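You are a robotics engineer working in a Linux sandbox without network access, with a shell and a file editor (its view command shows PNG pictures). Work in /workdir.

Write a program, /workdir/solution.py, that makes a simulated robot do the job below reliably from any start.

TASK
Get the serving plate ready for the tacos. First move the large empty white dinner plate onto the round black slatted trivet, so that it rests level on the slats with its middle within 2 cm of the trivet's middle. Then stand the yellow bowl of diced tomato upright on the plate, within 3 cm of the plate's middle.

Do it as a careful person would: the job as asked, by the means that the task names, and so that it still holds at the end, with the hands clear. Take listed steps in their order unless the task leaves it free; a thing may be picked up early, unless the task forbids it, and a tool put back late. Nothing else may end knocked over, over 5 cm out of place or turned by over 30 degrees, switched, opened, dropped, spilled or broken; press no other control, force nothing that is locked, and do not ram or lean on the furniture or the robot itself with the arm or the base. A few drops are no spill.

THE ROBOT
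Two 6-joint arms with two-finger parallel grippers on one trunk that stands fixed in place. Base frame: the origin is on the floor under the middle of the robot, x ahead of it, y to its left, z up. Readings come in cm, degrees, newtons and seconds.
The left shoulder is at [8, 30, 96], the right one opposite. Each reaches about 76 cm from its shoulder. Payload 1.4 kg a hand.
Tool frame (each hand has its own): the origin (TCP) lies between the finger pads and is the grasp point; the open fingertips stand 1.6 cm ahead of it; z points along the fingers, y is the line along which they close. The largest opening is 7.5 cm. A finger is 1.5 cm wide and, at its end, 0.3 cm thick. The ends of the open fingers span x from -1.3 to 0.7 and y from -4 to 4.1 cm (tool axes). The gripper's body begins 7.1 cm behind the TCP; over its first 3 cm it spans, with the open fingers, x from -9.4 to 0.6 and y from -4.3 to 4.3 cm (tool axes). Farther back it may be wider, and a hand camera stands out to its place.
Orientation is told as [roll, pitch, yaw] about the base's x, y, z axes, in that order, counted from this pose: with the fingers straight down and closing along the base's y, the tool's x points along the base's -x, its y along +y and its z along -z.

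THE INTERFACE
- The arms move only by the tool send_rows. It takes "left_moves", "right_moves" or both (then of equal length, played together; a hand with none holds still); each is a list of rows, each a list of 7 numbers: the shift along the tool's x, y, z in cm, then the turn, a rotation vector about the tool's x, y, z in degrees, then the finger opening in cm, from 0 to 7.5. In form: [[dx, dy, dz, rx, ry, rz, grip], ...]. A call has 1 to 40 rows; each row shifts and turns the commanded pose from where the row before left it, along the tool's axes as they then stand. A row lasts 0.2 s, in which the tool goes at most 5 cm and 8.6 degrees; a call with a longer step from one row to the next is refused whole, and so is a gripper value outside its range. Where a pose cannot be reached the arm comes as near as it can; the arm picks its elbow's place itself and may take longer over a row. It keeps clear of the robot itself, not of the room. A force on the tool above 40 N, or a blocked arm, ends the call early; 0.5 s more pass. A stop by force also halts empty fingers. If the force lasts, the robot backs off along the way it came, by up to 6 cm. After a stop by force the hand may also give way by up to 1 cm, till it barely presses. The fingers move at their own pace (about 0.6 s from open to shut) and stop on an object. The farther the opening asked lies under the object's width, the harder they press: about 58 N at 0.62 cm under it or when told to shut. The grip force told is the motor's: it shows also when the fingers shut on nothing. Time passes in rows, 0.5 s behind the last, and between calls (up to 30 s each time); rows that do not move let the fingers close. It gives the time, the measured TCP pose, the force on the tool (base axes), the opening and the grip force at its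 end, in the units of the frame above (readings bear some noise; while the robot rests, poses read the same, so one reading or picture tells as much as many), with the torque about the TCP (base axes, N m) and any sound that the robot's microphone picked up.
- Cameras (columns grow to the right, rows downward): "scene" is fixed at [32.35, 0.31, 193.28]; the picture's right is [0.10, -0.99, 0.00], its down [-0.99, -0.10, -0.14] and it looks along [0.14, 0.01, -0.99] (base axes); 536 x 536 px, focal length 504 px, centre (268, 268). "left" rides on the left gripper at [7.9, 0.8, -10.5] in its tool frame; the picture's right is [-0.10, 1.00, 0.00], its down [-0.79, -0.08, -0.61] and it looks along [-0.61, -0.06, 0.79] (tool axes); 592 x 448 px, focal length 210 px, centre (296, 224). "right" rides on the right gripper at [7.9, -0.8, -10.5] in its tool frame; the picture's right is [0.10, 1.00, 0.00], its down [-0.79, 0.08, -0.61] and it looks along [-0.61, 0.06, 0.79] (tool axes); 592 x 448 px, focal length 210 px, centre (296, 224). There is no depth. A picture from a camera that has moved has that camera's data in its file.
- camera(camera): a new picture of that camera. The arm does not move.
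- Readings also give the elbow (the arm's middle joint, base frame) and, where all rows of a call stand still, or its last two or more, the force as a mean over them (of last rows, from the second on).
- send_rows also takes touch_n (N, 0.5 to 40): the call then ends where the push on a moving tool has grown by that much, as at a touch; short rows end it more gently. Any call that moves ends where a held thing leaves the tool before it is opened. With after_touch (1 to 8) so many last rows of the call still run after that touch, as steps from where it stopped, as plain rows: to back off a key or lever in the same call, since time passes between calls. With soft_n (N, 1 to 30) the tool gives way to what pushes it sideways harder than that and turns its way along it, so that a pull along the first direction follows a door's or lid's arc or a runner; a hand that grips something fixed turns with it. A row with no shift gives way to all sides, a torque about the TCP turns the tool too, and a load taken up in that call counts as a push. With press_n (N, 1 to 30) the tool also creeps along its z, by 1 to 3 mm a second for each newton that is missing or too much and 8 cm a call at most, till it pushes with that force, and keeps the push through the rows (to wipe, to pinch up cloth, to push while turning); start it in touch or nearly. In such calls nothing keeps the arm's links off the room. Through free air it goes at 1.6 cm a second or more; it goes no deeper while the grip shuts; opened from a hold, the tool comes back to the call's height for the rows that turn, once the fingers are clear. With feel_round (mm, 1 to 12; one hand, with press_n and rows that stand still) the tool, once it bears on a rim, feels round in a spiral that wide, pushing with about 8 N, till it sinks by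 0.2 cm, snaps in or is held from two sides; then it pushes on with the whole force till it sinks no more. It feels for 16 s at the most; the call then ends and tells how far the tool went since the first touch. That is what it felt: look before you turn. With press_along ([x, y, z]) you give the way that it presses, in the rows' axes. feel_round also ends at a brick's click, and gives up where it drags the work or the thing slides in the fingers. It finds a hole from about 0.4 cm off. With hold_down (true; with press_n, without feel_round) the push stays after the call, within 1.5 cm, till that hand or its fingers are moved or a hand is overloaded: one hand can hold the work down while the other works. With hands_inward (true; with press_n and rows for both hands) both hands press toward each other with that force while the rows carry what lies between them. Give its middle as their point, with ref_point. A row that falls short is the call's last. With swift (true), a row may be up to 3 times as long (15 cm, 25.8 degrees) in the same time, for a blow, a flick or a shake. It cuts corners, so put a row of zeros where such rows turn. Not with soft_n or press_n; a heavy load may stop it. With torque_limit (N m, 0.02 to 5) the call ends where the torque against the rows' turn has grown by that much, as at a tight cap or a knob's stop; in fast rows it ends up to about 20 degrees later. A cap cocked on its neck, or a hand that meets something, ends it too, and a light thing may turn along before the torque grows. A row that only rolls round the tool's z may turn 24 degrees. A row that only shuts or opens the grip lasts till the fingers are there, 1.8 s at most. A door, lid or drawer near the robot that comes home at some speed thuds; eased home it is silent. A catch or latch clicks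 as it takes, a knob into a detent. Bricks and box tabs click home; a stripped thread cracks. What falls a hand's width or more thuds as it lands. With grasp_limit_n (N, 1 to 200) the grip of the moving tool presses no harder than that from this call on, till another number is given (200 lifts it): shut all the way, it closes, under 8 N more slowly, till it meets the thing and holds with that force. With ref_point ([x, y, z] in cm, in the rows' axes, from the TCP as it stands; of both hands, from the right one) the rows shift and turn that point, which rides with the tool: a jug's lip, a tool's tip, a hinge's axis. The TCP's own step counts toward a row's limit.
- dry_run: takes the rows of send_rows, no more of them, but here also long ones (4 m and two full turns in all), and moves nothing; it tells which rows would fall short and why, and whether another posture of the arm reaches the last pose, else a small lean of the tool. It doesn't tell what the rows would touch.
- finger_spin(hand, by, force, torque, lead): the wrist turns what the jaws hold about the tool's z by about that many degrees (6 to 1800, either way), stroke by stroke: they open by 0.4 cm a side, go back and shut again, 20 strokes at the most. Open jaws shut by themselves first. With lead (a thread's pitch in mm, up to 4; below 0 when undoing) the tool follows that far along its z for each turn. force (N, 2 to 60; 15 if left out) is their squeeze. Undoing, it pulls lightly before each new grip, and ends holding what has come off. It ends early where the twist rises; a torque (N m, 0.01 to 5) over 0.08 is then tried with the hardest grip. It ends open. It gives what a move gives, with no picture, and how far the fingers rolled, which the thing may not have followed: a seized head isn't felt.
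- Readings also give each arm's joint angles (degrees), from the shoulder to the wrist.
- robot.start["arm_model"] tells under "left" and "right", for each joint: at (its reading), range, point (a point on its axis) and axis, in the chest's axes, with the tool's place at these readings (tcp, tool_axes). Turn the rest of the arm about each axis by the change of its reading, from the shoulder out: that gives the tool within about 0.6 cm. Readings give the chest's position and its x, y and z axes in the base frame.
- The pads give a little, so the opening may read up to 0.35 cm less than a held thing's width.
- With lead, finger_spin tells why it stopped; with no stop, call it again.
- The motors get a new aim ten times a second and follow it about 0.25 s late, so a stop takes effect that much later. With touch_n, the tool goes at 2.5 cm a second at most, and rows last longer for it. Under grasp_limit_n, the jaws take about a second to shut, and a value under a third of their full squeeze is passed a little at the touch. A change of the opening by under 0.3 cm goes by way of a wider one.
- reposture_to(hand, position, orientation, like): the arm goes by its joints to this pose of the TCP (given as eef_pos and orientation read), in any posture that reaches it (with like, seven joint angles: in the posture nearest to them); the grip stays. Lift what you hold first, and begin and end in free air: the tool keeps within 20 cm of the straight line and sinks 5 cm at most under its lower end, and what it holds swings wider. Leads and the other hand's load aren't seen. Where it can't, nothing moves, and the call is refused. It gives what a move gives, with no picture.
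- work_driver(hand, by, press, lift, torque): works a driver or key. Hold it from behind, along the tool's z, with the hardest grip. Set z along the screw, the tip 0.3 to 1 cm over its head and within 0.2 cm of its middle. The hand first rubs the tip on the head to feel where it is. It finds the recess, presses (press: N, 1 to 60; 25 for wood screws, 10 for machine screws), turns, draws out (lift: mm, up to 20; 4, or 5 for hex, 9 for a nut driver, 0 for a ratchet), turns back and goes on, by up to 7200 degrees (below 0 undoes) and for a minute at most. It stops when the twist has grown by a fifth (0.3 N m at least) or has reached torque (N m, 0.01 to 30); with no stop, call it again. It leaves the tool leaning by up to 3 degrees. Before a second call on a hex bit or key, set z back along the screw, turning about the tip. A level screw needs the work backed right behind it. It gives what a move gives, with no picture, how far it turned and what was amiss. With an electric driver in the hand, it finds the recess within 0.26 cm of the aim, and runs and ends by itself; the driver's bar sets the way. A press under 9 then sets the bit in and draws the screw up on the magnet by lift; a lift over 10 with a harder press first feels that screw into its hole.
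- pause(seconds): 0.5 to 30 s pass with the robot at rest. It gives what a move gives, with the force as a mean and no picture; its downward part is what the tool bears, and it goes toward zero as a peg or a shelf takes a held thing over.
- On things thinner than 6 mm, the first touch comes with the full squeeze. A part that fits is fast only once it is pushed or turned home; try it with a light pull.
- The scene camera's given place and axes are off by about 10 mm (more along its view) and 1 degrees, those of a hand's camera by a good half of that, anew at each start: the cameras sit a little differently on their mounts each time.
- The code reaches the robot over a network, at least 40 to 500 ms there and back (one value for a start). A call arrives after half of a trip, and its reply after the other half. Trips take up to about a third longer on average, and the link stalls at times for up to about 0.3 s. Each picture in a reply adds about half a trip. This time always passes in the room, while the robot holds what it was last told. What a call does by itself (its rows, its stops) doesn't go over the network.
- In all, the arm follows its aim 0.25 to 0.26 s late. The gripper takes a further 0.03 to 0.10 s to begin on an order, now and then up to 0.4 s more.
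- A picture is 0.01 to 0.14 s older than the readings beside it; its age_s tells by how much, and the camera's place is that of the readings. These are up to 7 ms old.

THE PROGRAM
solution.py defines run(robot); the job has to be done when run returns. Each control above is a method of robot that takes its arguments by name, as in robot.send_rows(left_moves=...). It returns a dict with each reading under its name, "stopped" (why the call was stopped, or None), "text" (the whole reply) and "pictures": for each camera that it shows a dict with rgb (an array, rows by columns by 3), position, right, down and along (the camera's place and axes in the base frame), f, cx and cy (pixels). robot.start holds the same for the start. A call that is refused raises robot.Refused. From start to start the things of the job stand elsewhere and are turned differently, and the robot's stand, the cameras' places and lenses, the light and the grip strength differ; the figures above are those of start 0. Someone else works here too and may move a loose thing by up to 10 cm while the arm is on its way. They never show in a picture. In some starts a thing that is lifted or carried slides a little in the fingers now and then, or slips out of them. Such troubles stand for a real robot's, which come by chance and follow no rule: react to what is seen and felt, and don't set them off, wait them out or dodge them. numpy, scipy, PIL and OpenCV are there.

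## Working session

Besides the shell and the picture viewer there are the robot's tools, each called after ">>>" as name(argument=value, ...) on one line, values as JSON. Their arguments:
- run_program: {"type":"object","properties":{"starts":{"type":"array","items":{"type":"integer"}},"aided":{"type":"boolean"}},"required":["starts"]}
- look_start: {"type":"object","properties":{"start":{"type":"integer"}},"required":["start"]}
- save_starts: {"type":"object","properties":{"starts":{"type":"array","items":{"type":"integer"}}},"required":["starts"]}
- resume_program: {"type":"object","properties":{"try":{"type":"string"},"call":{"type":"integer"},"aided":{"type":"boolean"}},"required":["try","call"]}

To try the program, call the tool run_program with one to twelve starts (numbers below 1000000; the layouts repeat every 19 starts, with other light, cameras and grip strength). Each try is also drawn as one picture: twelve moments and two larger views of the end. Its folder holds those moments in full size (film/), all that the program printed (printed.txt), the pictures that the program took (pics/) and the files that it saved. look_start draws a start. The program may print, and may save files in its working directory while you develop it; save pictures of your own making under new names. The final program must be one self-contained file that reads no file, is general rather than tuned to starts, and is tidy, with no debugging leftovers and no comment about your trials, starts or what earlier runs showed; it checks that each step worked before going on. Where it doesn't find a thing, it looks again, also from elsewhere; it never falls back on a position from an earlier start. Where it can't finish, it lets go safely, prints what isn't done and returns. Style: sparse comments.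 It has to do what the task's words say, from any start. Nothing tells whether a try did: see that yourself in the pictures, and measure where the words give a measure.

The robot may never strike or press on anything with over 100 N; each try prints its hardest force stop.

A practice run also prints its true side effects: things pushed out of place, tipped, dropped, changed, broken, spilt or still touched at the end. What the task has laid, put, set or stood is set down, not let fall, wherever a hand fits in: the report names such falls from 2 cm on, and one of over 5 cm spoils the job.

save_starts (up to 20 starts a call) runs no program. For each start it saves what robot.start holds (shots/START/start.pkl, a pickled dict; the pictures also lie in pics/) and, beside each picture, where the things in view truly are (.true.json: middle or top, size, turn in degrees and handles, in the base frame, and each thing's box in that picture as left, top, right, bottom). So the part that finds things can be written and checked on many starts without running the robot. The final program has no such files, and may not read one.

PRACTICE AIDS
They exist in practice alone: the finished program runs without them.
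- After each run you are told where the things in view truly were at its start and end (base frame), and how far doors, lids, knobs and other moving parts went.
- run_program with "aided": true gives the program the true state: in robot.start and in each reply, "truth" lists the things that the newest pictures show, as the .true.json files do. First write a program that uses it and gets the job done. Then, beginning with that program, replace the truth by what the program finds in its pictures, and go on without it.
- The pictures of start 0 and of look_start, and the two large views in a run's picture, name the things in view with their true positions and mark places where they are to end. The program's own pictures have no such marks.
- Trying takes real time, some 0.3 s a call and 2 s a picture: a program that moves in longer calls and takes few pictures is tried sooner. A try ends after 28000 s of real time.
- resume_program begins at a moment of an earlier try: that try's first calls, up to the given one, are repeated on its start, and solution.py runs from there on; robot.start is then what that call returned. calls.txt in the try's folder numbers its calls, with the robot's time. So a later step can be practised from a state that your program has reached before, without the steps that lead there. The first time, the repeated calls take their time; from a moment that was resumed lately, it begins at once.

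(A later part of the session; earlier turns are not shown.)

View /workdir/m0.png

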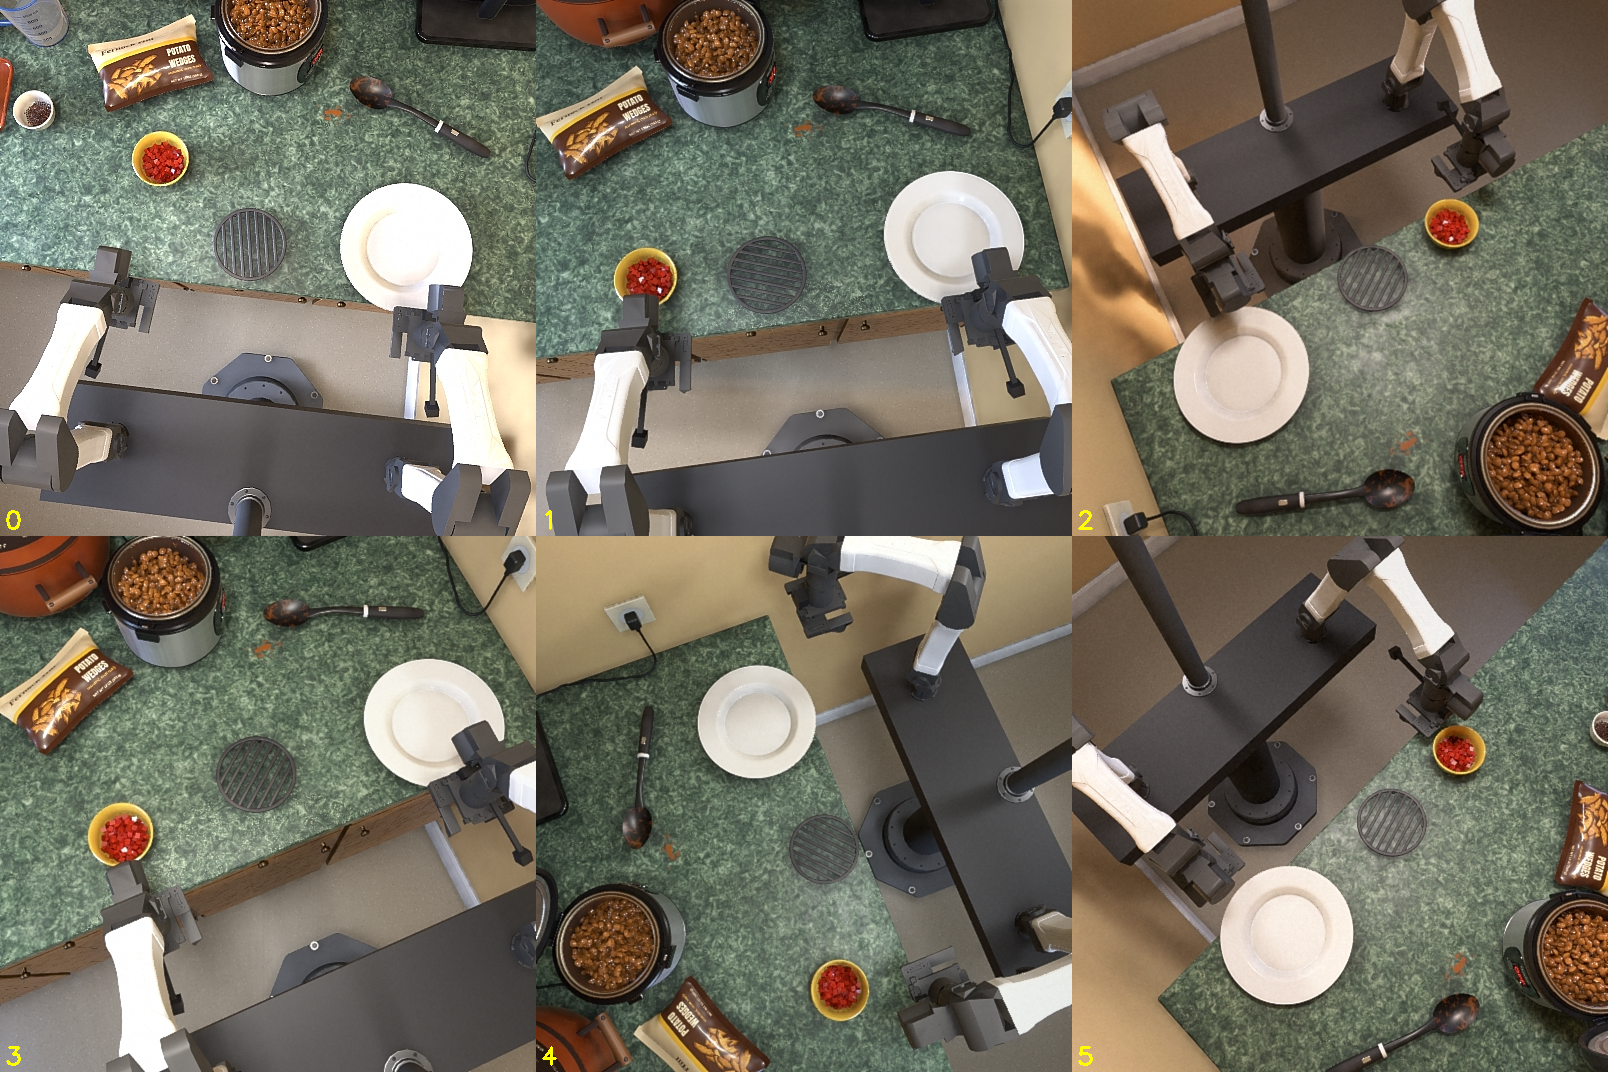

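View /workdir/m6.png

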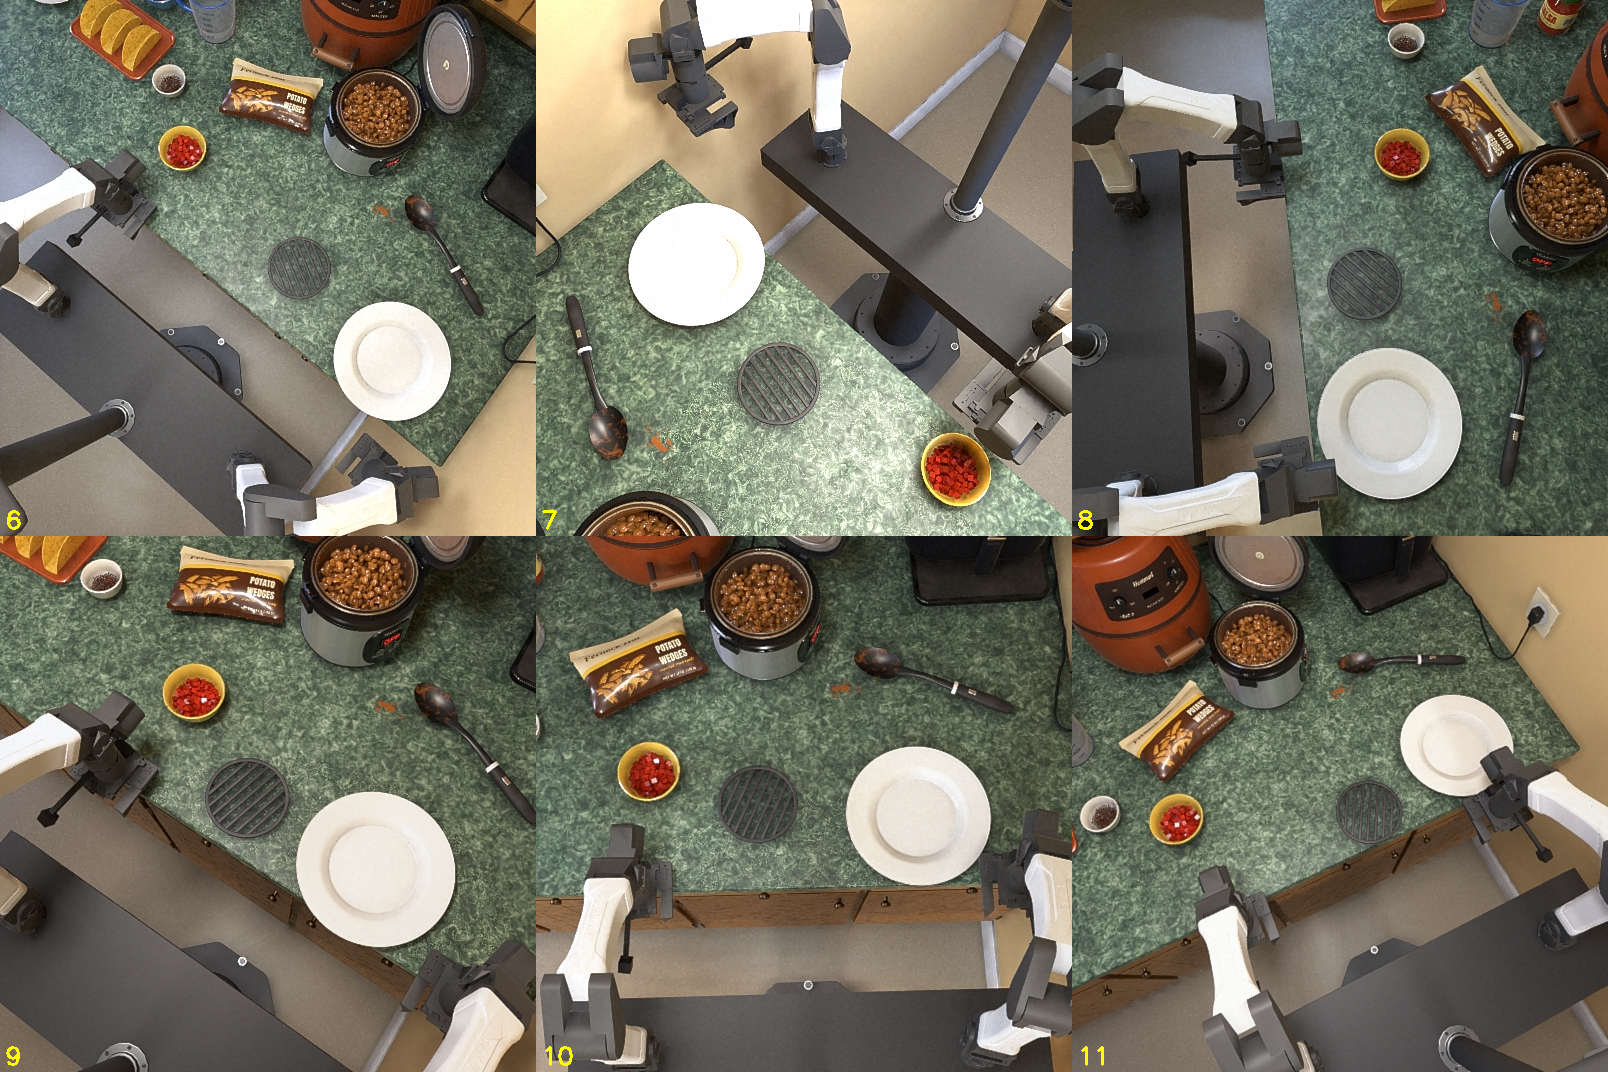

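View /workdir/m12.png

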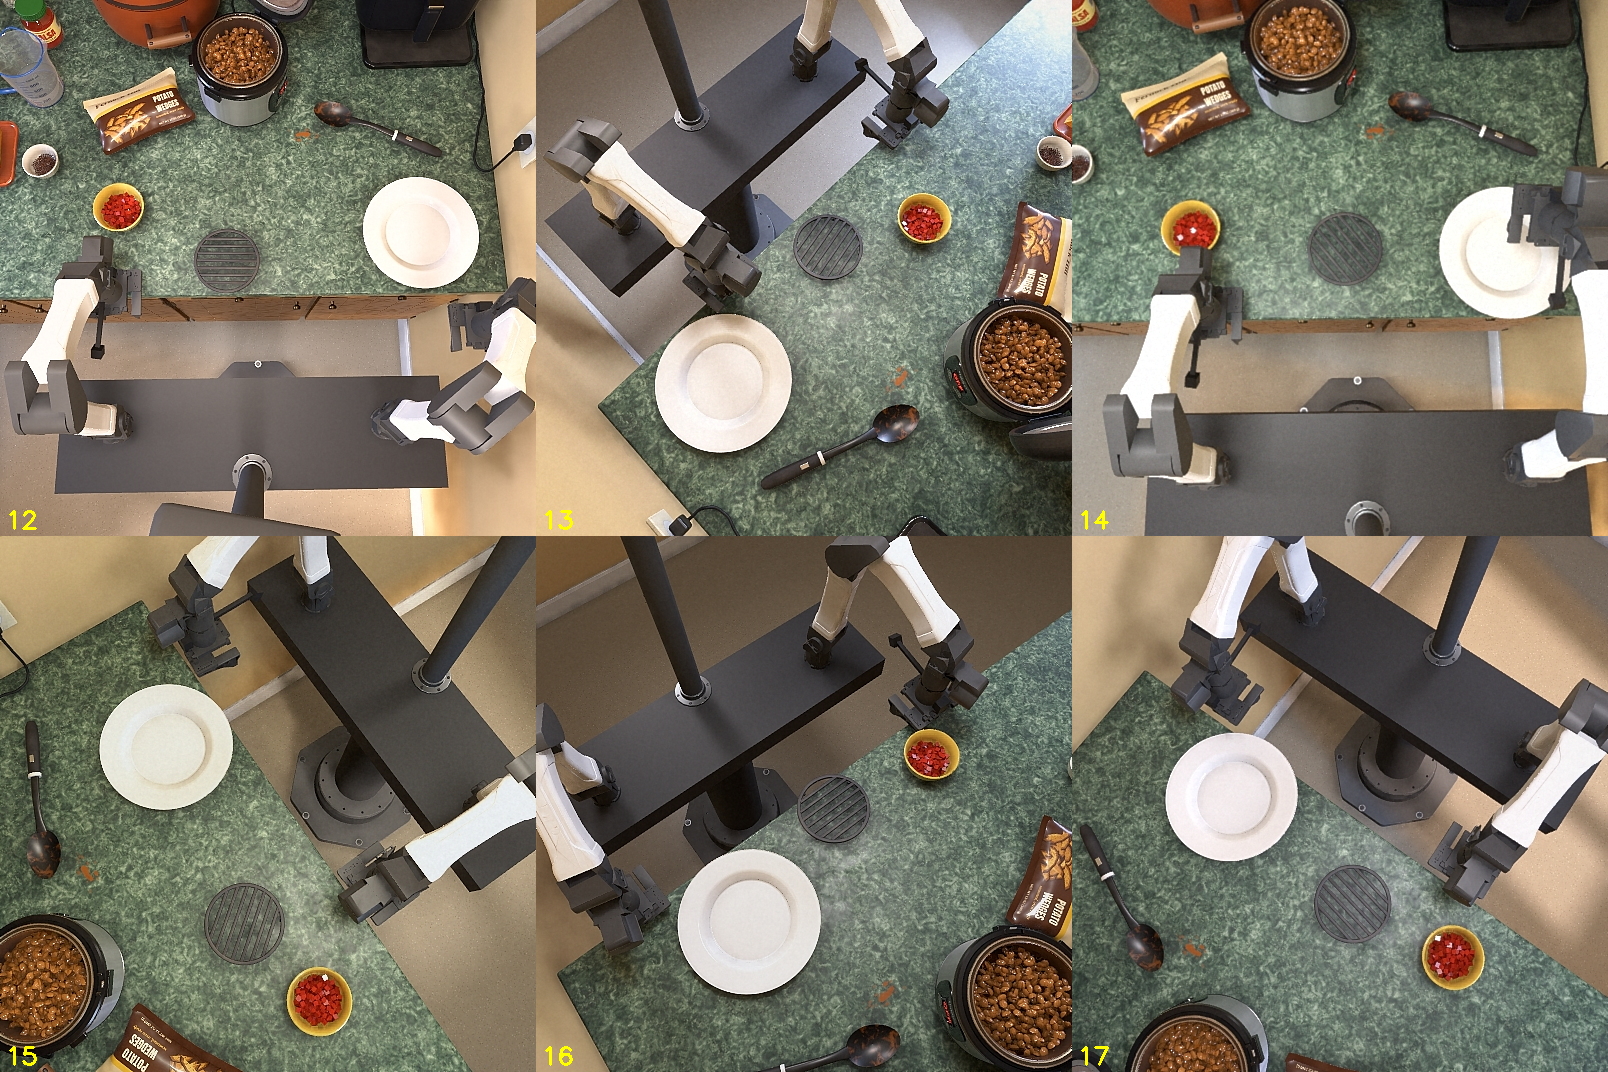

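```bash
cd /workdir; cat > kin.py <<'E'
import numpy as np
from scipy.spatial.transform import Rotation as Rot
DOWN=np.diag([-1.,1.,-1.])
def rot_of(rpy): return Rot.from_euler('xyz',rpy,degrees=True).as_matrix()@DOWN
def rpy_of(R): return Rot.from_matrix(R@DOWN).as_euler('xyz',degrees=True)
def axrot(a,deg):
    t=np.radians(deg);K=np.array([[0,-a[2],a[1]],[a[2],0,-a[0]],[-a[1],a[0],0]])
    return np.eye(3)+np.sin(t)*K+(1-np.cos(t))*K@K
class Model:
    def __init__(s,m,chest):
        k=[0,1,3,4,5,6]
        s.at=np.array(m['at'])[k];s.rng=np.array(m['range'])[k]
        s.pt=np.array(m['point'])[k]+chest;s.ax=np.array(m['axis'])[k]
        s.ax/=np.linalg.norm(s.ax,axis=1)[:,None]
        s.tcp=np.array(m['tcp'])+chest;s.R=Rot.from_matrix(np.array(m['tool_axes']).T).as_matrix()
    def fk(s,q):
        R=np.eye(3);t=np.zeros(3);P=[];A=[]
        for i in range(6):
            P.append(R@s.pt[i]+t);A.append(R@s.ax[i])
            Ri=axrot(s.ax[i],q[i]-s.at[i])
            t=t+R@(s.pt[i]-Ri@s.pt[i]);R=R@Ri
        return R@s.tcp+t,R@s.R,np.array(P),np.array(A)
    def ik(s,p,R,q0,it=60):
        q=np.array(q0,float)
        for _ in range(it):
            pp,RR,P,A=s.fk(q)
            e=np.r_[p-pp,15*Rot.from_matrix(R@RR.T).as_rotvec()]
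            if np.linalg.norm(e)<0.02: break
            J=np.r_[np.cross(A,pp-P).T,15*A.T]
            d=np.degrees(J.T@np.linalg.solve(J@J.T+1.0*np.eye(6),e))
            d*=min(1,20/np.abs(d).max())
            q=np.clip(q+d,s.rng[:,0],s.rng[:,1])
        return q,np.linalg.norm(e)
def side_pose(az,pitch,sgn):
    a,p=np.radians([az,pitch])
    z=np.array([np.cos(a)*np.cos(p),np.sin(a)*np.cos(p),-np.sin(p)])
    x=sgn*np.array([-np.sin(a),np.cos(a),0])
    return np.c_[x,np.cross(z,x),z]
E
python3 -c "
from kin import *
import pickle
np.set_printoptions(precision=1,suppress=True,linewidth=200)
d=pickle.load(open('shots/0/start.pkl','rb'))
M=Model(d['arm_model']['right'],np.array([0,0,96.]))
print(M.R, rot_of(d['right_orientation']))
for c in [(46.3,-17),(47,-29),(47,-41),(52,-26),(41,6.6),(60,22),(50,-11)]:
  print(c)
  for az in [-75,-60,-45,-30,-15,0,15,30,45,60,75,90]:
    R=side_pose(az,20,1)
    p=np.array([c[0]-11.5*np.cos(np.radians(az)),c[1]-11.5*np.sin(np.radians(az)),92])
    q,e=M.ik(p,R,[0,20,140,-40,90,0],200)
    P=M.fk(q)[2]
    print('  ',az,q,round(e,2),'elbow',P[2],'j4',P[3],'j5',P[4])
for s in [4,5,6,13,14]:
    d=pickle.load(open(f'shots/{s}/start.pkl','rb'))
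    print(s,d['right_orientation'],d['right_joint angles'],d['left_orientation'],d['left_joint angles'])
"
```

```text
[[-1. -0.  0.]
 [-0.  1.  0.]
 [-0.  0. -1.]] [[-1. -0.  0.]
 [ 0.  1.  0.]
 [-0.  0. -1.]]
(46.3, -17)
   -75 [ 52.2  82.3  21.3  88.  175.  118. ] 26.3 elbow [23.2 -7.7 99.5] j4 [38.7 12.2 99.6] j5 [40.1 14.1 91.5]
   -60 [ 55.9  50.7  74.8  88.  159.4 118. ] 27.14 elbow [ 18.6 -11.4 112.7] j4 [ 31.7   8.  103.4] j5 [31.2  7.3 95. ]
   -45 [ 56.3  22.6 109.3  74.1 157.6 118. ] 24.6 elbow [ 12.7 -19.9 120.4] j4 [ 25.1  -1.4 108.5] j5 [ 25.3  -1.2 100.1]
   -30 [ 56.2   6.4 138.4  22.9 159.7 118. ] 13.42 elbow [  8.8 -25.9 122.2] j4 [ 19.3 -10.1 105.7] j5 [22.4 -5.6 99.3]
   -15 [ 50.5  -6.5 161.6 -24.  148.7 118. ] 2.39 elbow [  5.4 -30.8 122.2] j4 [ 15.4 -18.6 102.5] j5 [ 20.6 -12.3 100.7]
   0 [ 33.1 -16.5 175.  -45.3 120.9 102.6] 0.3 elbow [  1.4 -33.  121.3] j4 [ 13.6 -25.  100.7] j5 [ 20.6 -20.5 101.4]
   15 [  6.4 -16.6 175.  -50.1  82.   87.1] 1.61 elbow [  0.5 -30.6 121.3] j4 [ 15.  -29.  100.7] j5 [ 23.2 -28.1 102.2]
   30 [-13.   -5.9 167.1 -44.7  50.1  72.3] 0.02 elbow [  5.3 -29.8 122.3] j4 [ 18.5 -32.9 101. ] j5 [ 26.7 -34.8 101.2]
   45 [-21.    5.7 149.2 -23.   30.8  52.4] 0.0 elbow [ 10.3 -31.6 122.3] j4 [ 25.1 -37.3 102.6] j5 [ 32.7 -40.2 100.6]
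   60 [-22.6  20.3 123.1  16.9  21.3  20.9] 0.02 elbow [ 16.3 -34.3 120.8] j4 [ 34.2 -41.7 104.7] j5 [ 40.  -44.1  99. ]
   75 [-20.9  41.5  88.1  66.3  20.8 -16.9] 0.0 elbow [ 24.2 -37.  115.8] j4 [ 45.4 -45.1 104.8] j5 [ 47.1 -45.7  96.6]
   90 [-17.6  71.9  28.6  88.   26.2 -41.2] 11.92 elbow [ 31.8 -38.2 104.2] j4 [ 55.8 -45.8 105.7] j5 [ 58.5 -46.6  97.8]
(47, -29)
   -75 [ 40.6  44.4  83.7  88.  157.7 118. ] 27.64 elbow [ 21.6 -16.7 114.8] j4 [ 39.   -1.7 104.4] j5 [38.1 -2.5 96.1]
   -60 [ 41.3  19.3 114.   72.7 157.6 118. ] 24.59 elbow [ 14.1 -22.9 120.9] j4 [ 30.5  -8.5 108.5] j5 [ 30.8  -8.3 100.1]
   -45 [ 41.2   2.9 142.3  22.5 159.7 118. ] 13.4 elbow [  8.5 -27.8 122.4] j4 [ 22.7 -15.3 105.7] j5 [ 26.8 -11.8  99.3]
   -30 [ 35.  -11.1 165.2 -23.5 148.4 118. ] 2.22 elbow [  3.5 -31.7 121.9] j4 [ 16.7 -22.5 102.5] j5 [ 23.4 -17.8 100.7]
   -15 [ 15.4 -23.9 175.  -41.6 118.4 101.4] 2.94 elbow [ -2.4 -32.3 120.1] j4 [ 14.1 -27.8 101.6] j5 [ 22.1 -25.6 102.8]
   0 [-13.8 -22.2 175.  -46.1  77.   85.2] 3.19 elbow [ -1.7 -28.1 120.4] j4 [ 14.3 -32.  101.4] j5 [ 22.3 -34.  103. ]
   15 [-32.8  -7.9 167.7 -41.4  45.9  69.3] 0.0 elbow [  4.6 -29.1 122.1] j4 [ 16.5 -36.7 101.2] j5 [ 23.5 -41.3 101.2]
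   30 [-39.7   4.8 148.7 -17.1  28.2  47.2] 0.0 elbow [  9.3 -32.7 122.3] j4 [ 21.8 -43.1 103.1] j5 [ 27.9 -48.2 100.4]
   45 [-40.5  21.1 121.2  25.6  20.5  12.9] 0.0 elbow [ 14.7 -37.5 120.6] j4 [ 29.7 -50.3 104.9] j5 [ 33.9 -53.8  98.5]
   60 [-38.3  42.4  87.   72.3  21.6 -23.1] 0.01 elbow [ 21.5 -42.3 115.5] j4 [ 39.4 -56.4 104.6] j5 [ 40.1 -57.   96.2]
   75 [-34.7  72.8  25.3  88.   27.4 -44.2] 14.08 elbow [ 28.4 -45.5 103.8] j4 [ 49.  -59.7 106.3] j5 [ 51.6 -61.5  98.6]
   90 [-30.7  70.   25.9  86.   32.9 -49.1] 17.56 elbow [ 29.1 -43.7 105. ] j4 [ 50.5 -56.4 108.5] j5 [ 53.7 -58.3 101. ]
(47, -41)
   -75 [ 23.5  19.4 115.1  65.2 158.8 118. ] 22.73 elbow [ 15.9 -25.7 120.9] j4 [ 35.8 -17.1 108. ] j5 [ 36.9 -16.6  99.7]
   -60 [ 22.7   3.9 143.3  12.  158.8 118. ] 10.92 elbow [  9.5 -28.5 122.3] j4 [ 26.4 -21.5 105. ] j5 [ 32.2 -19.   99.5]
   -45 [ 15.1  -8.5 164.9 -30.4 144.6 118. ] 0.75 elbow [  4.2 -30.5 122.1] j4 [ 18.9 -26.5 102. ] j5 [ 26.9 -24.3 100.9]
   -30 [ -4.7 -17.4 175.  -47.1 113.7  99.2] 1.24 elbow [  0.1 -29.5 121.2] j4 [ 15.  -30.7 100.8] j5 [ 23.2 -31.4 101.9]
   -15 [-31.1 -14.3 175.  -50.5  74.9  84.4] 0.49 elbow [  2.1 -27.7 121.6] j4 [ 13.9 -34.8 100.4] j5 [ 21.  -39.1 101.6]
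   0 [-48.   -3.3 164.  -42.2  45.7  69.2] 0.0 elbow [  6.3 -30.3 122.4] j4 [ 15.5 -40.6 101.2] j5 [ 21.1 -46.8 101.2]
   15 [-54.4   8.2 144.8 -17.1  28.4  47.7] 0.0 elbow [  9.4 -34.7 122.1] j4 [ 18.9 -48.1 103. ] j5 [ 23.6 -54.6 100.4]
   30 [-55.2  24.1 116.8  26.3  20.5  13.8] 0.01 elbow [ 13.3 -40.5 120.1] j4 [ 24.8 -57.  104.9] j5 [ 27.9 -61.5  98.6]
   45 [-53.2  46.1  80.4  74.9  21.5 -22.8] 0.0 elbow [ 18.6 -46.8 114.3] j4 [ 32.5 -65.4 104.6] j5 [ 33.1 -66.2  96.3]
   60 [-49.9  75.4  18.1  88.   26.7 -40.1] 14.25 elbow [ 23.8 -51.1 102.6] j4 [ 39.8 -70.  107.1] j5 [ 42.2 -72.9  99.6]
   75 [-46.   69.6  27.5  84.6  32.4 -46.7] 15.84 elbow [ 24.6 -49.2 105.2] j4 [ 42.  -67.2 108.1] j5 [ 44.6 -69.9 100.6]
   90 [-41.5  70.1  22.   82.4  38.8 -54. ] 17.58 elbow [ 26.1 -47.8 105. ] j4 [ 44.6 -64.1 110.1] j5 [ 48.1 -67.2 103.1]
(52, -26)
   -75 [ 40.   77.8  25.9  88.  169.5 118. ] 24.19 elbow [ 27.3 -12.1 101.6] j4 [ 46.6   4.1 101.5] j5 [48.4  5.6 93.5]
   -60 [ 39.8  30.   98.6  74.3 158.3 118. ] 23.68 elbow [ 17.7 -20.2 118.9] j4 [ 35.2  -5.6 108.2] j5 [35.8 -5.1 99.9]
   -45 [ 39.4  14.1 129.9  19.5 159.3 118. ] 12.17 elbow [ 12.5 -24.6 121.6] j4 [ 27.4 -12.4 105.3] j5 [31.9 -8.7 99.4]
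   -30 [ 34.1   3.  153.1 -26.5 147.7 118. ] 1.91 elbow [  8.8 -28.1 122.4] j4 [ 21.6 -19.5 102.4] j5 [ 28.4 -14.9 100.7]
   -15 [ 19.9  -4.  166.9 -49.  122.6 103.4] 0.0 elbow [  6.1 -29.9 122.3] j4 [ 18.3 -25.5 100.7] j5 [ 26.2 -22.7 101.3]
   0 [ -1.2  -4.9 169.8 -54.9  88.8  89.6] 0.0 elbow [  5.8 -30.  122.3] j4 [ 17.9 -30.3 100.2] j5 [ 26.2 -30.4 101.4]
   15 [-19.2   1.2 162.  -49.4  58.1  76.9] 0.01 elbow [  8.4 -30.8 122.4] j4 [ 20.5 -35.1 100.7] j5 [ 28.4 -37.8 101.3]
   30 [-28.5  10.3 146.1 -31.6  36.8  60.9] 0.0 elbow [ 11.9 -33.2 122. ] j4 [ 25.4 -40.5 101.9] j5 [ 32.7 -44.5 100.9]
   45 [-31.5  22.3 122.4   2.6  24.   35.2] 0.0 elbow [ 16.3 -36.3 120.4] j4 [ 32.5 -46.2 103.9] j5 [ 38.8 -50.   99.8]
   60 [-30.9  41.9  86.6  53.8  20.   -2.5] 0.02 elbow [ 22.8 -40.1 115.7] j4 [ 42.5 -51.8 105.1] j5 [ 45.6 -53.7  97.5]
   75 [-28.5  76.5  18.9  88.   23.5 -31.1] 9.71 elbow [ 30.3 -43.2 102.1] j4 [ 52.3 -55.1 105.8] j5 [ 55.3 -56.8  98.2]
   90 [-25.7  78.9  12.5  88.   27.4 -34.5] 6.5 elbow [ 31.2 -42.1 101.1] j4 [ 53.4 -52.8 106.5] j5 [ 57.  -54.5  99.1]
(41, 6.6)
   -75 [ 69.3  85.   15.5  88.  178.  118. ] 25.84 elbow [16.  -3.5 98.3] j4 [24.9 20.  99.7] j5 [25.9 22.7 91.8]
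   -60 [ 72.   82.3  18.   88.  178.  118. ] 23.59 elbow [14.7 -3.2 99.5] j4 [ 22.4  20.7 101.1] j5 [23.3 23.4 93.2]
   -45 [ 75.6  82.1  16.6  88.  173.9 118. ] 21.9 elbow [13.  -2.7 99.6] j4 [ 19.2  21.6 101.9] j5 [20.  24.6 94.1]
   -30 [ 78.3  68.5  39.5  88.  164.7 118. ] 22.46 elbow [ 11.4  -4.  105.7] j4 [ 16.4  20.7 103.8] j5 [16.8 22.4 95.6]
   -15 [ 77.9  31.9  98.7  54.9 160.1 118. ] 18.61 elbow [  9.3 -14.4 118.4] j4 [ 14.1   7.6 107. ] j5 [14.7 10.7 99.2]
   0 [ 75.9  17.9 129.   -1.3 155.7 118. ] 6.87 elbow [  8.5 -20.2 121.1] j4 [ 12.9  -2.3 103.9] j5 [ 14.7   4.9 100. ]
   15 [ 68.6   9.2 149.  -36.8 139.1 114.8] 0.02 elbow [  8.3 -24.2 122.1] j4 [ 13.6 -10.6 101.5] j5 [ 16.7  -2.8 101. ]
   30 [ 54.5   4.7 159.2 -52.1 112.9  98.9] 0.0 elbow [  8.4 -26.6 122.3] j4 [ 15.7 -16.4 100.4] j5 [ 20.6  -9.6 101.4]
   45 [ 37.1   5.5 159.2 -54.5  82.5  87.3] 0.0 elbow [  9.6 -27.3 122.3] j4 [ 19.4 -19.9 100.2] j5 [ 26.  -14.9 101.4]
   60 [ 23.3  11.  149.8 -46.4  55.9  75.7] 0.0 elbow [ 12.5 -27.2 121.9] j4 [ 25.1 -21.8 100.7] j5 [ 32.7 -18.5 101.3]
   75 [ 16.   19.5 132.9 -27.1  36.3  60.4] 0.0 elbow [ 16.4 -27.  120.9] j4 [ 32.4 -22.4 102. ] j5 [ 40.4 -20.1 100.9]
   90 [ 13.5  31.8 107.1   8.5  24.   35. ] 0.01 elbow [ 21.5 -26.3 118.4] j4 [ 41.5 -21.5 103.9] j5 [ 48.6 -19.8  99.8]
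(60, 22)
   -75 [ 64.   99.    3.5  -4.5 178.  106.6] 19.62 elbow [18.3 -4.8 91.9] j4 [29.4 17.9 92.4] j5 [32.8 25.  95.3]
   -60 [ 64.9  98.    4.6  -3.1 178.  105.9] 15.5 elbow [17.9 -4.5 92.3] j4 [28.6 18.3 92.8] j5 [32.  25.5 95.4]
   -45 [ 65.4  97.    5.3   0.  178.  106.1] 11.36 elbow [17.7 -4.4 92.8] j4 [28.2 18.6 93.4] j5 [31.6 25.9 95.7]
   -30 [ 64.5  90.9   2.   49.1 166.  118. ] 11.24 elbow [18.2 -4.4 95.6] j4 [ 28.9  18.  100.3] j5 [32.2 24.9 96.9]
   -15 [ 63.6  88.5   2.   50.1 157.  118. ] 6.81 elbow [18.6 -4.6 96.7] j4 [ 29.5  17.4 102.5] j5 [33.  24.4 99.3]
   0 [ 60.5  59.   62.1   5.4 144.9 118. ] 0.87 elbow [ 18.1  -8.6 109.6] j4 [ 29.9  12.4 102.1] j5 [ 34.   19.6 100.9]
   15 [ 54.6  47.8  86.6 -19.2 126.8 105.8] 0.01 elbow [ 18.5 -12.4 113.7] j4 [ 31.    5.3 100.8] j5 [ 35.9  12.1 101.3]
   30 [ 46.6  43.7  95.8 -28.8 105.6  95.8] 0.0 elbow [ 19.9 -15.3 115.1] j4 [ 34.   -0.4 100.3] j5 [ 39.7   5.6 101.4]
   45 [ 38.1  44.8  94.1 -28.8  83.5  87.6] 0.0 elbow [ 22.2 -17.3 114.7] j4 [ 38.5  -4.6 100.2] j5 [ 45.    0.5 101.4]
   60 [ 30.7  51.   81.4 -19.8  62.6  79.1] 0.0 elbow [ 25.3 -18.5 112.6] j4 [ 44.4  -7.2 100.5] j5 [ 51.5  -2.9 101.3]
   75 [25.7 64.8 52.6  1.7 44.6 68.3] 0.0 elbow [ 29.3 -18.8 107.2] j4 [ 51.4  -8.1 101.3] j5 [ 59.   -4.5 101.1]
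   90 [23.1 79.2 24.1 22.1 32.3 57.9] 3.27 elbow [ 31.7 -19.  101. ] j4 [ 54.9  -9.1 101.2] j5 [ 62.5  -5.8 100.1]
(50, -11)
   -75 [ 52.5  82.4  18.2  88.  176.3 118. ] 23.48 elbow [23.2 -7.7 99.5] j4 [ 38.5  12.3 100.9] j5 [40.2 14.5 93. ]
   -60 [ 56.2  80.5  19.5  88.  171.4 118. ] 22.84 elbow [ 21.6  -6.7 100.3] j4 [ 35.6  14.2 101.9] j5 [37.2 16.6 94.1]
   -45 [ 56.6  36.8  86.9  83.2 157.5 118. ] 24.87 elbow [ 15.8 -15.1 117.1] j4 [ 28.8   4.7 108.5] j5 [ 28.9   4.8 100.1]
   -30 [ 56.6  19.8 120.8  28.5 159.8 118. ] 13.78 elbow [ 12.  -20.9 120.8] j4 [ 23.1  -4.  105.7] j5 [26.   0.4 99.2]
   -15 [ 52.5   8.2 145.7 -20.6 150.2 118. ] 3.09 elbow [  9.5 -25.4 122.1] j4 [ 19.4 -12.6 102.8] j5 [ 24.3  -6.2 100.6]
   0 [ 40.9   1.  161.3 -46.6 127.9 106.5] 0.0 elbow [  7.9 -28.4 122.4] j4 [ 17.8 -19.8 100.9] j5 [ 24.2 -14.3 101.2]
   15 [ 22.2  -1.2 166.4 -55.1  96.7  92.5] 0.01 elbow [  7.3 -29.4 122.4] j4 [ 18.5 -24.9 100.2] j5 [ 26.2 -21.8 101.4]
   30 [  4.1   3.  161.  -52.   65.7  80.6] 0.0 elbow [  9.4 -29.8 122.4] j4 [ 21.9 -28.9 100.5] j5 [ 30.2 -28.3 101.3]
   45 [ -6.7  11.  147.1 -37.6  42.4  66.5] 0.0 elbow [ 13.  -30.8 121.9] j4 [ 27.6 -32.5 101.4] j5 [ 35.9 -33.5 101.1]
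   60 [-11.1  21.5 125.7  -8.9  27.3  45.1] 0.0 elbow [ 17.5 -32.2 120.6] j4 [ 35.4 -35.8 103.2] j5 [ 43.1 -37.3 100.3]
   75 [-11.5  38.5  92.7  39.   20.3  10.3] 0.0 elbow [ 24.1 -33.7 116.6] j4 [ 46.  -38.1 105. ] j5 [ 51.  -39.1  98.4]
   90 [ -9.6  70.6  33.1  88.   22.  -25.4] 4.59 elbow [ 32.5 -34.5 104.8] j4 [ 57.4 -38.6 104.8] j5 [ 59.7 -39.   96.8]
4 [0.3, -0.2, -0.4] [-36.2, 1.4, 0.0, 90.8, 87.7, 89.7, -35.8] [-0.4, 0.1, 0.1] [-0.3, 4.9, 0.0, 87.5, 87.7, 89.6, -0.2]
5 [0.4, 0.3, 0.3] [0.0, 8.0, 0.0, 118.4, 53.9, 89.6, -0.3] [0.3, -0.1, 0.0] [-0.2, 26.6, 0.0, 93.3, 60.0, 90.3, -0.2]
6 [-1.0, -0.3, 0.0] [-49.2, 6.3, 0.0, 119.2, 53.6, 90.4, -49.2] [-0.4, -0.1, -0.3] [0.0, 7.9, 0.0, 118.2, 53.8, 89.6, -0.3]
13 [-0.3, -0.3, 0.0] [11.0, 7.6, 0.0, 118.8, 53.5, 90.3, 11.0] [0.3, -0.4, -0.5] [0.3, 7.8, 0.0, 118.3, 53.5, 90.3, -0.2]
14 [0.2, -27.8, 0.6] [0.3, 21.2, 0.0, 68.4, 62.6, 89.7, -0.3] [0.7, -0.9, 0.2] [0.4, 7.5, 0.0, 118.4, 53.1, 90.8, 0.6]
```

```bash
cd /workdir; cat > mot.py <<'E'
np.set_printoptions(precision=2,suppress=True,linewidth=200)
class Arm:
    def __init__(s,robot,side):
        s.robot,s.side=robot,side
        s.read(robot.start)
        s.cp,s.cR=s.p.copy(),s.R.copy()
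        s.grip=7.5
    def read(s,r):
        s.r=r
        s.p=np.array(r[s.side+'_eef_pos']);s.R=rot_of(r[s.side+'_orientation'])
        s.q=np.array(r[s.side+'_joint angles'])[[0,1,3,4,5,6]]
        s.F=np.array(r[s.side+'_ft_force']);s.T=np.array(r[s.side+'_wrist_torque']);s.w=r[s.side+'_grip_width']
    def go(s,p=None,R=None,grip=None,step=3.,turn=7.,still=0,tag='',**kw):
        p=s.cp if p is None else np.array(p,float);R=s.cR if R is None else R
        if grip is not None: s.grip=grip
        rv=Rot.from_matrix(s.cR.T@R).as_rotvec(degrees=True)
        n=int(max(1,np.ceil(np.linalg.norm(p-s.cp)/step),np.ceil(np.linalg.norm(rv)/turn)))
        rows=[]
        for i in range(n):
            Ri=s.cR@Rot.from_rotvec(rv*i/n,degrees=True).as_matrix()
            rows.append([*map(float,Ri.T@(p-s.cp)/n),*map(float,rv/n),s.grip])
        rows+=[[0,0,0,0,0,0,s.grip]]*still
        r=s.robot.send_rows(**{s.side+'_moves':rows},**kw)
        s.cp,s.cR=p,R
        s.read(r)
        print(tag,s.side,r['clock'],'cmd',p,'err',s.p-p,'rot',Rot.from_matrix(s.R@R.T).as_rotvec(degrees=True),'F',s.F,'T',s.T,'w',s.w,r[s.side+'_finger_force'],'q',s.q,r['stopped'])
        return r
def truth(r,name):
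    t=r['truth']
    if isinstance(t,dict): t=t['things']
    for x in t:
        if x['name']==name: return x
E
cat > e1.py <<'E'
def run(robot):
    print(robot.start['truth'])
    L,R=Arm(robot,'left'),Arm(robot,'right')
    c=np.array(truth(robot.start,'dinner plate')['centre'])
    b=np.array(truth(robot.start,'tomato bowl')['centre'])
    r=R.go(R.cp+[0,0,12]);print(r['text'],r.keys(),list(r['pictures']))
    for i in range(3): R.go(tag='zero')
    for i in range(4): R.go(R.cp+[0,0,0.3],tag='up')
    for i in range(4): R.go(R.cp+[0,0,-0.3],tag='dn')
    L.go(L.cp+[0,0,12])
    az=15;u=np.array([np.cos(np.radians(az)),np.sin(np.radians(az)),0])
    R.go(c-u*14+[0,0,10],side_pose(az,25,1))
    L.go([42,5,102],side_pose(-50,25,-1))
    for cam in ['scene','left','right']: r=robot.camera(camera=cam)
    print(r['text'],r.keys())
    R.go(c-u*17+[0,0,3])
    L.go([39,-3,96])
    for cam in ['scene','left','right']: r=robot.camera(camera=cam)
    L.go([42,5,102])
    L.go([50,27,102],side_pose(0,20,-1))
    L.go([52,27,95])
    for cam in ['scene','left']: r=robot.camera(camera=cam)
E
cat kin.py mot.py e1.py > solution.py
```

```text
(no output)
```

>>> run_program(starts=[0], aided=true)

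```text
start 0: the program ran to its end; ended at 32 s after 28 calls; force stops 0; side effects: none; picture: runs/002_start0/film.png
truly, at the start (base frame, cm): dinner plate middle [52.1, -25.7, 91.2], turned 10.0 degrees; trivet middle [49.3, 6.3, 90.8], turned -169.0 degrees; tomato bowl middle [64.2, 26.3, 92.6], turned 43.0 degrees; packet drawer middle [59.6, -33.9, 74.2], slid to 0.0 (shut 0.0, open 34.0); utensil drawer middle [59.6, 50.6, 74.2], slid to 0.0 (shut 0.0, open 34.0); linen drawer middle [59.6, 8.4, 74.2], slid to 0.0 (shut 0.0, open 34.0)
truly, at the end (base frame, cm): dinner plate middle [52.1, -25.7, 91.2], turned 10.0 degrees; trivet middle [49.3, 6.3, 90.8], turned -169.0 degrees; tomato bowl middle [64.2, 26.3, 92.6], turned 43.0 degrees; packet drawer middle [59.6, -33.9, 74.2], slid to 0.0 (shut 0.0, open 34.0); small bowl middle [72.0, 54.5, 92.0], turned -90.0 degrees; potato wedge bag middle [85.8, 32.1, 92.0]; lid release button middle [83.5, 13.0, 102.8], slid to -0.0 (shut 0.0, open 0.4); cooking spoon middle [80.5, -26.5, 91.5], turned 68.0 degrees
truly, parts that move: packet drawer slides from 0 (shut) to 340 (open) mm: 0 at the start, 0 to 0 on the way, 0 at the end; utensil drawer slides from 0 (shut) to 340 (open) mm: 0 at the start, 0 to 0 on the way, 0 at the end; linen drawer slides from 0 (shut) to 340 (open) mm: 0 at the start, 0 to 0 on the way, 0 at the end; lid release button slides from 0 (shut) to 4 (open) mm: -0 at the start, -0 to -0 on the way, -0 at the end
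1 89.7 -0.2] None
up right 7.3 cmd [ 30.62 -30.03 101.34] err [-0.01 -0.03 -0.25] rot [-0.   0.3 -0. ] F [-1.9  0.5 -2.3] T [ 0.03 -0.07  0.02] w 7.5 0.1 q [-0.3  4.3 93.1 82.8 89.7 -0.2] None
up right 8.2 cmd [ 30.62 -30.03 101.64] err [ 0.03 -0.02 -0.14] rot [ 0.   0.1 -0.1] F [-2.1  0.6 -1.3] T [-0.01 -0.04 -0.03] w 7.5 0.1 q [-0.3  4.3 92.2 83.5 89.7 -0.2] None
dn right 9.2 cmd [ 30.62 -30.03 101.34] err [0.06 0.02 0.14] rot [0. 0. 0.] F [ 1.3 -0.3  2.1] T [0.02 0.04 0.03] w 7.5 0.2 q [-0.2  4.3 92.2 83.3 89.7 -0.2] None
dn right 10.2 cmd [ 30.62 -30.03 101.04] err [0.04 0.   0.14] rot [0.  0.1 0. ] F [1.8 0.1 1.9] T [ 0.01  0.06 -0.01] w 7.5 0.0 q [-0.2  4.3 92.9 82.8 89.7 -0.2] None
dn right 11.2 cmd [ 30.62 -30.03 100.74] err [-0.05 -0.01  0.05] rot [-0.   0.4  0. ] F [ 2.3 -0.4  1.7] T [-0.02  0.05  0.  ] w 7.5 0.0 q [-0.2  4.3 93.8 82.1 89.7 -0.2] None
dn right 12.1 cmd [ 30.62 -30.03 100.44] err [-0.03  0.    0.03] rot [-0.   0.4  0. ] F [ 3.3 -0.1  1.7] T [0.02 0.04 0.01] w 7.5 0.1 q [-0.2  4.3 94.6 81.4 89.7 -0.2] None
 left 13.7 cmd [ 30.27  30.   100.61] err [ 0.05 -0.04 -0.35] rot [0.  0.5 0.2] F [-3.5 -0.3 -3.7] T [ 0.03 -0.06  0.02] w 7.5 0.1 q [ 0.3  4.3 95.1 81.6 90.4  0. ] None
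 right 17.3 cmd [ 38.58 -29.32 101.2 ] err [ 0.13 -0.14 -0.02] rot [-0.03  0.1   0.4 ] F [ 2.8 -3.7  0.9] T [-0.02  0.08  0.09] w 7.5 0.1 q [-21.7 -26.  147.6  -1.1  56.9  72.3] None
 left 20.2 cmd [ 42.   5. 102.] err [0.06 0.12 0.62] rot [ 0.02 -0.64  0.2 ] F [ 2.  -0.3  3.2] T [ 0.04  0.06 -0.06] w 7.5 0.1 q [ 19.5  -1.2 126.8  -7.7  62.9  75.9] None
taken dict_keys(['stopped', 'text', 'taken', 'truth', 'pictures'])
 right 22.8 cmd [ 35.68 -30.1   94.2 ] err [ 0.02 -0.12  0.19] rot [ 0.  -0.  -0.2] F [0.1 2.8 4. ] T [ 0.09  0.15 -0.03] w 7.5 0.1 q [-27.1 -22.9 163.1 -18.1  52.8  69.3] None
 left 24.4 cmd [39. -3. 96.] err [-0.12  0.05  0.31] rot [-0.11 -0.49 -0.  ] F [0.9 0.2 3.2] T [ 0.07  0.06 -0.06] w 7.5 0.1 q [ 34.9   8.5 133.6 -26.8  76.4  83.3] None
 left 27.1 cmd [ 42.   5. 102.] err [-0.06 -0.1  -0.57] rot [0.27 0.62 0.3 ] F [-0.7 -0.9 -2.4] T [-0.01 -0.03  0.06] w 7.5 0.0 q [ 20.1   0.  127.7  -8.9  63.4  76.5] None
 left 29.5 cmd [ 50.  27. 102.] err [ 0.08 -0.29  0.3 ] rot [ 0.3 -0.2 -0.6] F [-1.9 -1.   3.1] T [0.01 0.12 0.01] w 7.5 0.1 q [ -2.5  -5.9 137.5 -21.7  87.2  88.7] None
 left 30.9 cmd [52. 27. 95.] err [ 0.14 -0.15  0.43] rot [ 0.3 -0.4 -0.5] F [-0.5 -0.8  4.2] T [ 0.03  0.09 -0.06] w 7.5 0.1 q [ -2.5   9.7 141.3 -41.3  87.3  88.7] None
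```

```bash
cd /workdir; head -c 4500 runs/002_start0/printed.txt; ls runs/002_start0 runs/002_start0/*/; cat runs/002_start0/calls.txt | cut -c1-150 | head
```

```text
[{'name': 'dinner plate', 'centre': [52.1, -25.7, 91.2], 'size': [27.0, 26.6, 2.5], 'yaw': 10.0, 'tilt': 0, 'foot_top_z': [90.0, 92.5]}, {'name': 'trivet', 'centre': [49.3, 6.3, 90.8], 'size': [15.3, 15.3, 1.5], 'yaw': -169.0, 'tilt': 0, 'foot_top_z': [90.0, 91.5]}, {'name': 'tomato bowl', 'centre': [64.2, 26.3, 92.6], 'size': [11.6, 11.3, 5.1], 'yaw': 43.0, 'tilt': 0, 'foot_top_z': [90.0, 95.1]}, {'name': 'packet drawer', 'centre': [59.6, -33.9, 74.2], 'handles': [[40.8, -33.9, 76.5]], 'moves': 'slides', 'axis': [-1.0, 0.0, 0.0], 'now': 0.0, 'shut_open': [0.0, 34.0]}, {'name': 'utensil drawer', 'centre': [59.6, 50.6, 74.2], 'handles': [[40.8, 50.6, 76.5]], 'moves': 'slides', 'axis': [-1.0, 0.0, 0.0], 'now': 0.0, 'shut_open': [0.0, 34.0]}, {'name': 'linen drawer', 'centre': [59.6, 8.4, 74.2], 'handles': [[40.8, 8.4, 76.5]], 'moves': 'slides', 'axis': [-1.0, 0.0, 0.0], 'now': 0.0, 'shut_open': [0.0, 34.0]}]
 right 1.5 cmd [ 30.62 -30.03 100.44] err [-0.12  0.   -0.27] rot [-0.   0.7  0. ] F [-1.2  0.3 -3.3] T [-0.02 -0.05  0.  ] w 7.5 0.0 q [-0.3  4.3 95.2 81.  89.7 -0.2] None
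clock: 1.5
left_eef_pos: [30.27, 29.99, 88.61]
left_orientation: [0.4, 0.6, -0.5]
left_ft_force: [0.3, 0.4, 0.4]
left_wrist_torque: [0.02, -0.01, -0.02]
left_grip_width: 7.5
left_finger_force: 0.1
left_joint angles: [0.3, 7.8, 0.0, 118.2, 54.6, 90.4, -0.2]
left_elbow: [11.6, 30.0, 122.19]
right_eef_pos: [30.5, -30.03, 100.17]
right_orientation: [0.3, 0.6, 0.0]
right_ft_force: [-1.2, 0.3, -3.3]
right_wrist_torque: [-0.02, -0.05, 0.0]
right_grip_width: 7.5
right_finger_force: 0.0
right_joint angles: [-0.3, 4.3, 0.0, 95.2, 81.0, 89.7, -0.2]
right_elbow: [10.0, -30.01, 122.31]
right joints allow a turn about the tool's z of: [120.0, -120.0]
chest position: [0.01, 0.01, 96.01]
chest axes: [[1.0, 0.0, 0.0], [0.0, 1.0, 0.0], [0.0, 0.0, 1.0]] dict_keys(['stopped', 'text', 'clock', 'left_eef_pos', 'left_orientation', 'left_ft_force', 'left_wrist_torque', 'left_grip_width', 'left_finger_force', 'left_joint angles', 'left_elbow', 'right_eef_pos', 'right_orientation', 'right_ft_force', 'right_wrist_torque', 'right_grip_width', 'right_finger_force', 'right_joint angles', 'right_elbow', "right joints allow a turn about the tool's z of", 'chest position', 'chest axes', 'truth', 'pictures']) []
zero right 2.5 cmd [ 30.62 -30.03 100.44] err [-0.1  -0.03 -0.27] rot [ 0.   0.7 -0.1] F [-0.2 -0.6 -1.4] T [ 0.   -0.04 -0.02] w 7.5 0.1 q [-0.3  4.3 95.2 81.  89.7 -0.2] None
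zero right 3.4 cmd [ 30.62 -30.03 100.44] err [-0.1  -0.03 -0.26] rot [ 0.   0.7 -0.1] F [-0.5 -0.2 -2.3] T [-0.02  0.   -0.04] w 7.5 0.0 q [-0.3  4.3 95.2 81.  89.7 -0.2] None
zero right 4.4 cmd [ 30.62 -30.03 100.44] err [-0.09 -0.03 -0.25] rot [ 0.   0.6 -0.1] F [-0.6  0.1 -2.6] T [ 0.02 -0.01 -0.05] w 7.5 0.2 q [-0.3  4.3 95.2 81.  89.7 -0.2] None
up right 5.3 cmd [ 30.62 -30.03 100.74] err [-0.02 -0.05 -0.22] rot [ 0.   0.4 -0.1] F [-2.   0.7 -1.8] T [ 0.01 -0.05 -0.01] w 7.5 0.0 q [-0.3  4.3 94.5 81.5 89.7 -0.3] None
up right 6.3 cmd [ 30.62 -30.03 101.04] err [ 0.02 -0.04 -0.21] rot [ 0.   0.3 -0.1] F [-1.5  0.8 -2.1] T [-0.03 -0.07 -0.02] w 7.5 0.1 q [-0.3  4.3 93.7 82.1 89.7 -0.2] None
up right 7.3 cmd [ 30.62 -30.03 101.34] err [-0.01 -0.03 -0.25] rot [-0.   0.3 -0. ] F [-1.9  0.5 -2.3] T [ 0.03 -0.07  0.02] w 7.5 0.1 q [-0.3  4.3 93.1 82.8 89.7 -0.2] None
up right 8.2 cmd [ 30.62 -30.03 101.64] err [ 0.03 -0.02 -0.14] rot [ 0.   0.1 -0.1] F [-2.1  0.6 -1.3] T [-0.01 -0.04 -0.03] w 7.5 0.1 q [-0.3  4.3 92.2 83.5 89.7 -0.2] None
dn right 9.2 cmd [ 30.62 -30.03 101.34] err [0.06 0.02 0.14] rot [0. 0. 0.] F [ 1.3 -0.3  2.1] T [0.02 0.04 0.03] w 7.5 0.2 q [-0.2  4.3 92.2 83.3 89.7 -0.2] None
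dn right 10.2 cmd [ 30.62 -30.03 101.04] err [0.04 0.   0.14] rot [0.  0.1 0. ] F [1.8 0.1 1.9] T [ 0.01  0.06 -0.01] w 7.5 0.0 q [-0.2  4.3 92.9 82.8 89.7 -0.2] None
dn right 11.2 cmd [ 30.62 -30.03 100.74] err [-0.05 -0.01  0.05] rot [-0.   0.4  0. ] F [ 2.3 -0.4  1.7] T [-0.02  0.05  0.  ] w 7.5 0.0 q [-0.2  4.3 93.8 82.1 89.7 -0.2] None
dn right 12.1 cmd [ 30.62 -30.03 100.44] err [-0.03  0.    0.03] rot [-0.   0.4  0. ] F [ 3.3 -0.1  1.7] T [0.02 0.04 0.01] w 7.5 0.1 q [-0.2  4.3 94.6 81.4 89.7 -0.2] None
 left 13.7 cmd [ 30.27  30.   100.61] err [ 0.05 -0.04 -0.35] rot [0.  0.5 0.2] F [-3.5 -0.3 -3.7] T [ 0.03 -0.06  0.02] w 7.5 0.1 q [ 0.3  4.3 95.1 81.6 90.4  0. ] None
 right 17.3 cmd [ 38.58 -29.32 101.2 ] err [ 0.13 -0.14 -0.02] rot [-0.03  0.1   0.4 ] F [ 2.8 -3.7  0.9] T [-0.02  0.08  0.09] wruns/002_start0:
calls.txt
film
film.png
pics
printed.txt
solution.py

runs/002_start0/film/:
00_0s.png
01_5s.png
02_5s.png
03_11s.png
04_17s.png
05_20s.png
06_20s.png
07_25s.png
08_31s.png
09_31s.png
10_31s.png
11_32s.png

runs/002_start0/pics/:
000_left.json
000_left.png
000_right.json
000_right.png
000_scene.json
000_scene.png
019_scene.json
019_scene.png
020_left.json
020_left.png
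021_right.json
021_right.png
024_scene.json
024_scene.png
025_left.json
025_left.png
026_right.json
026_right.png
031_scene.json
031_scene.png
032_left.json
032_left.png
1 1.5 s send_rows
2 2.5 s send_rows
3 3.4 s send_rows
4 4.4 s send_rows
5 5.3 s send_rows
6 6.3 s send_rows
7 7.3 s send_rows
8 8.2 s send_rows
9 9.2 s send_rows
10 10.2 s send_rows
```

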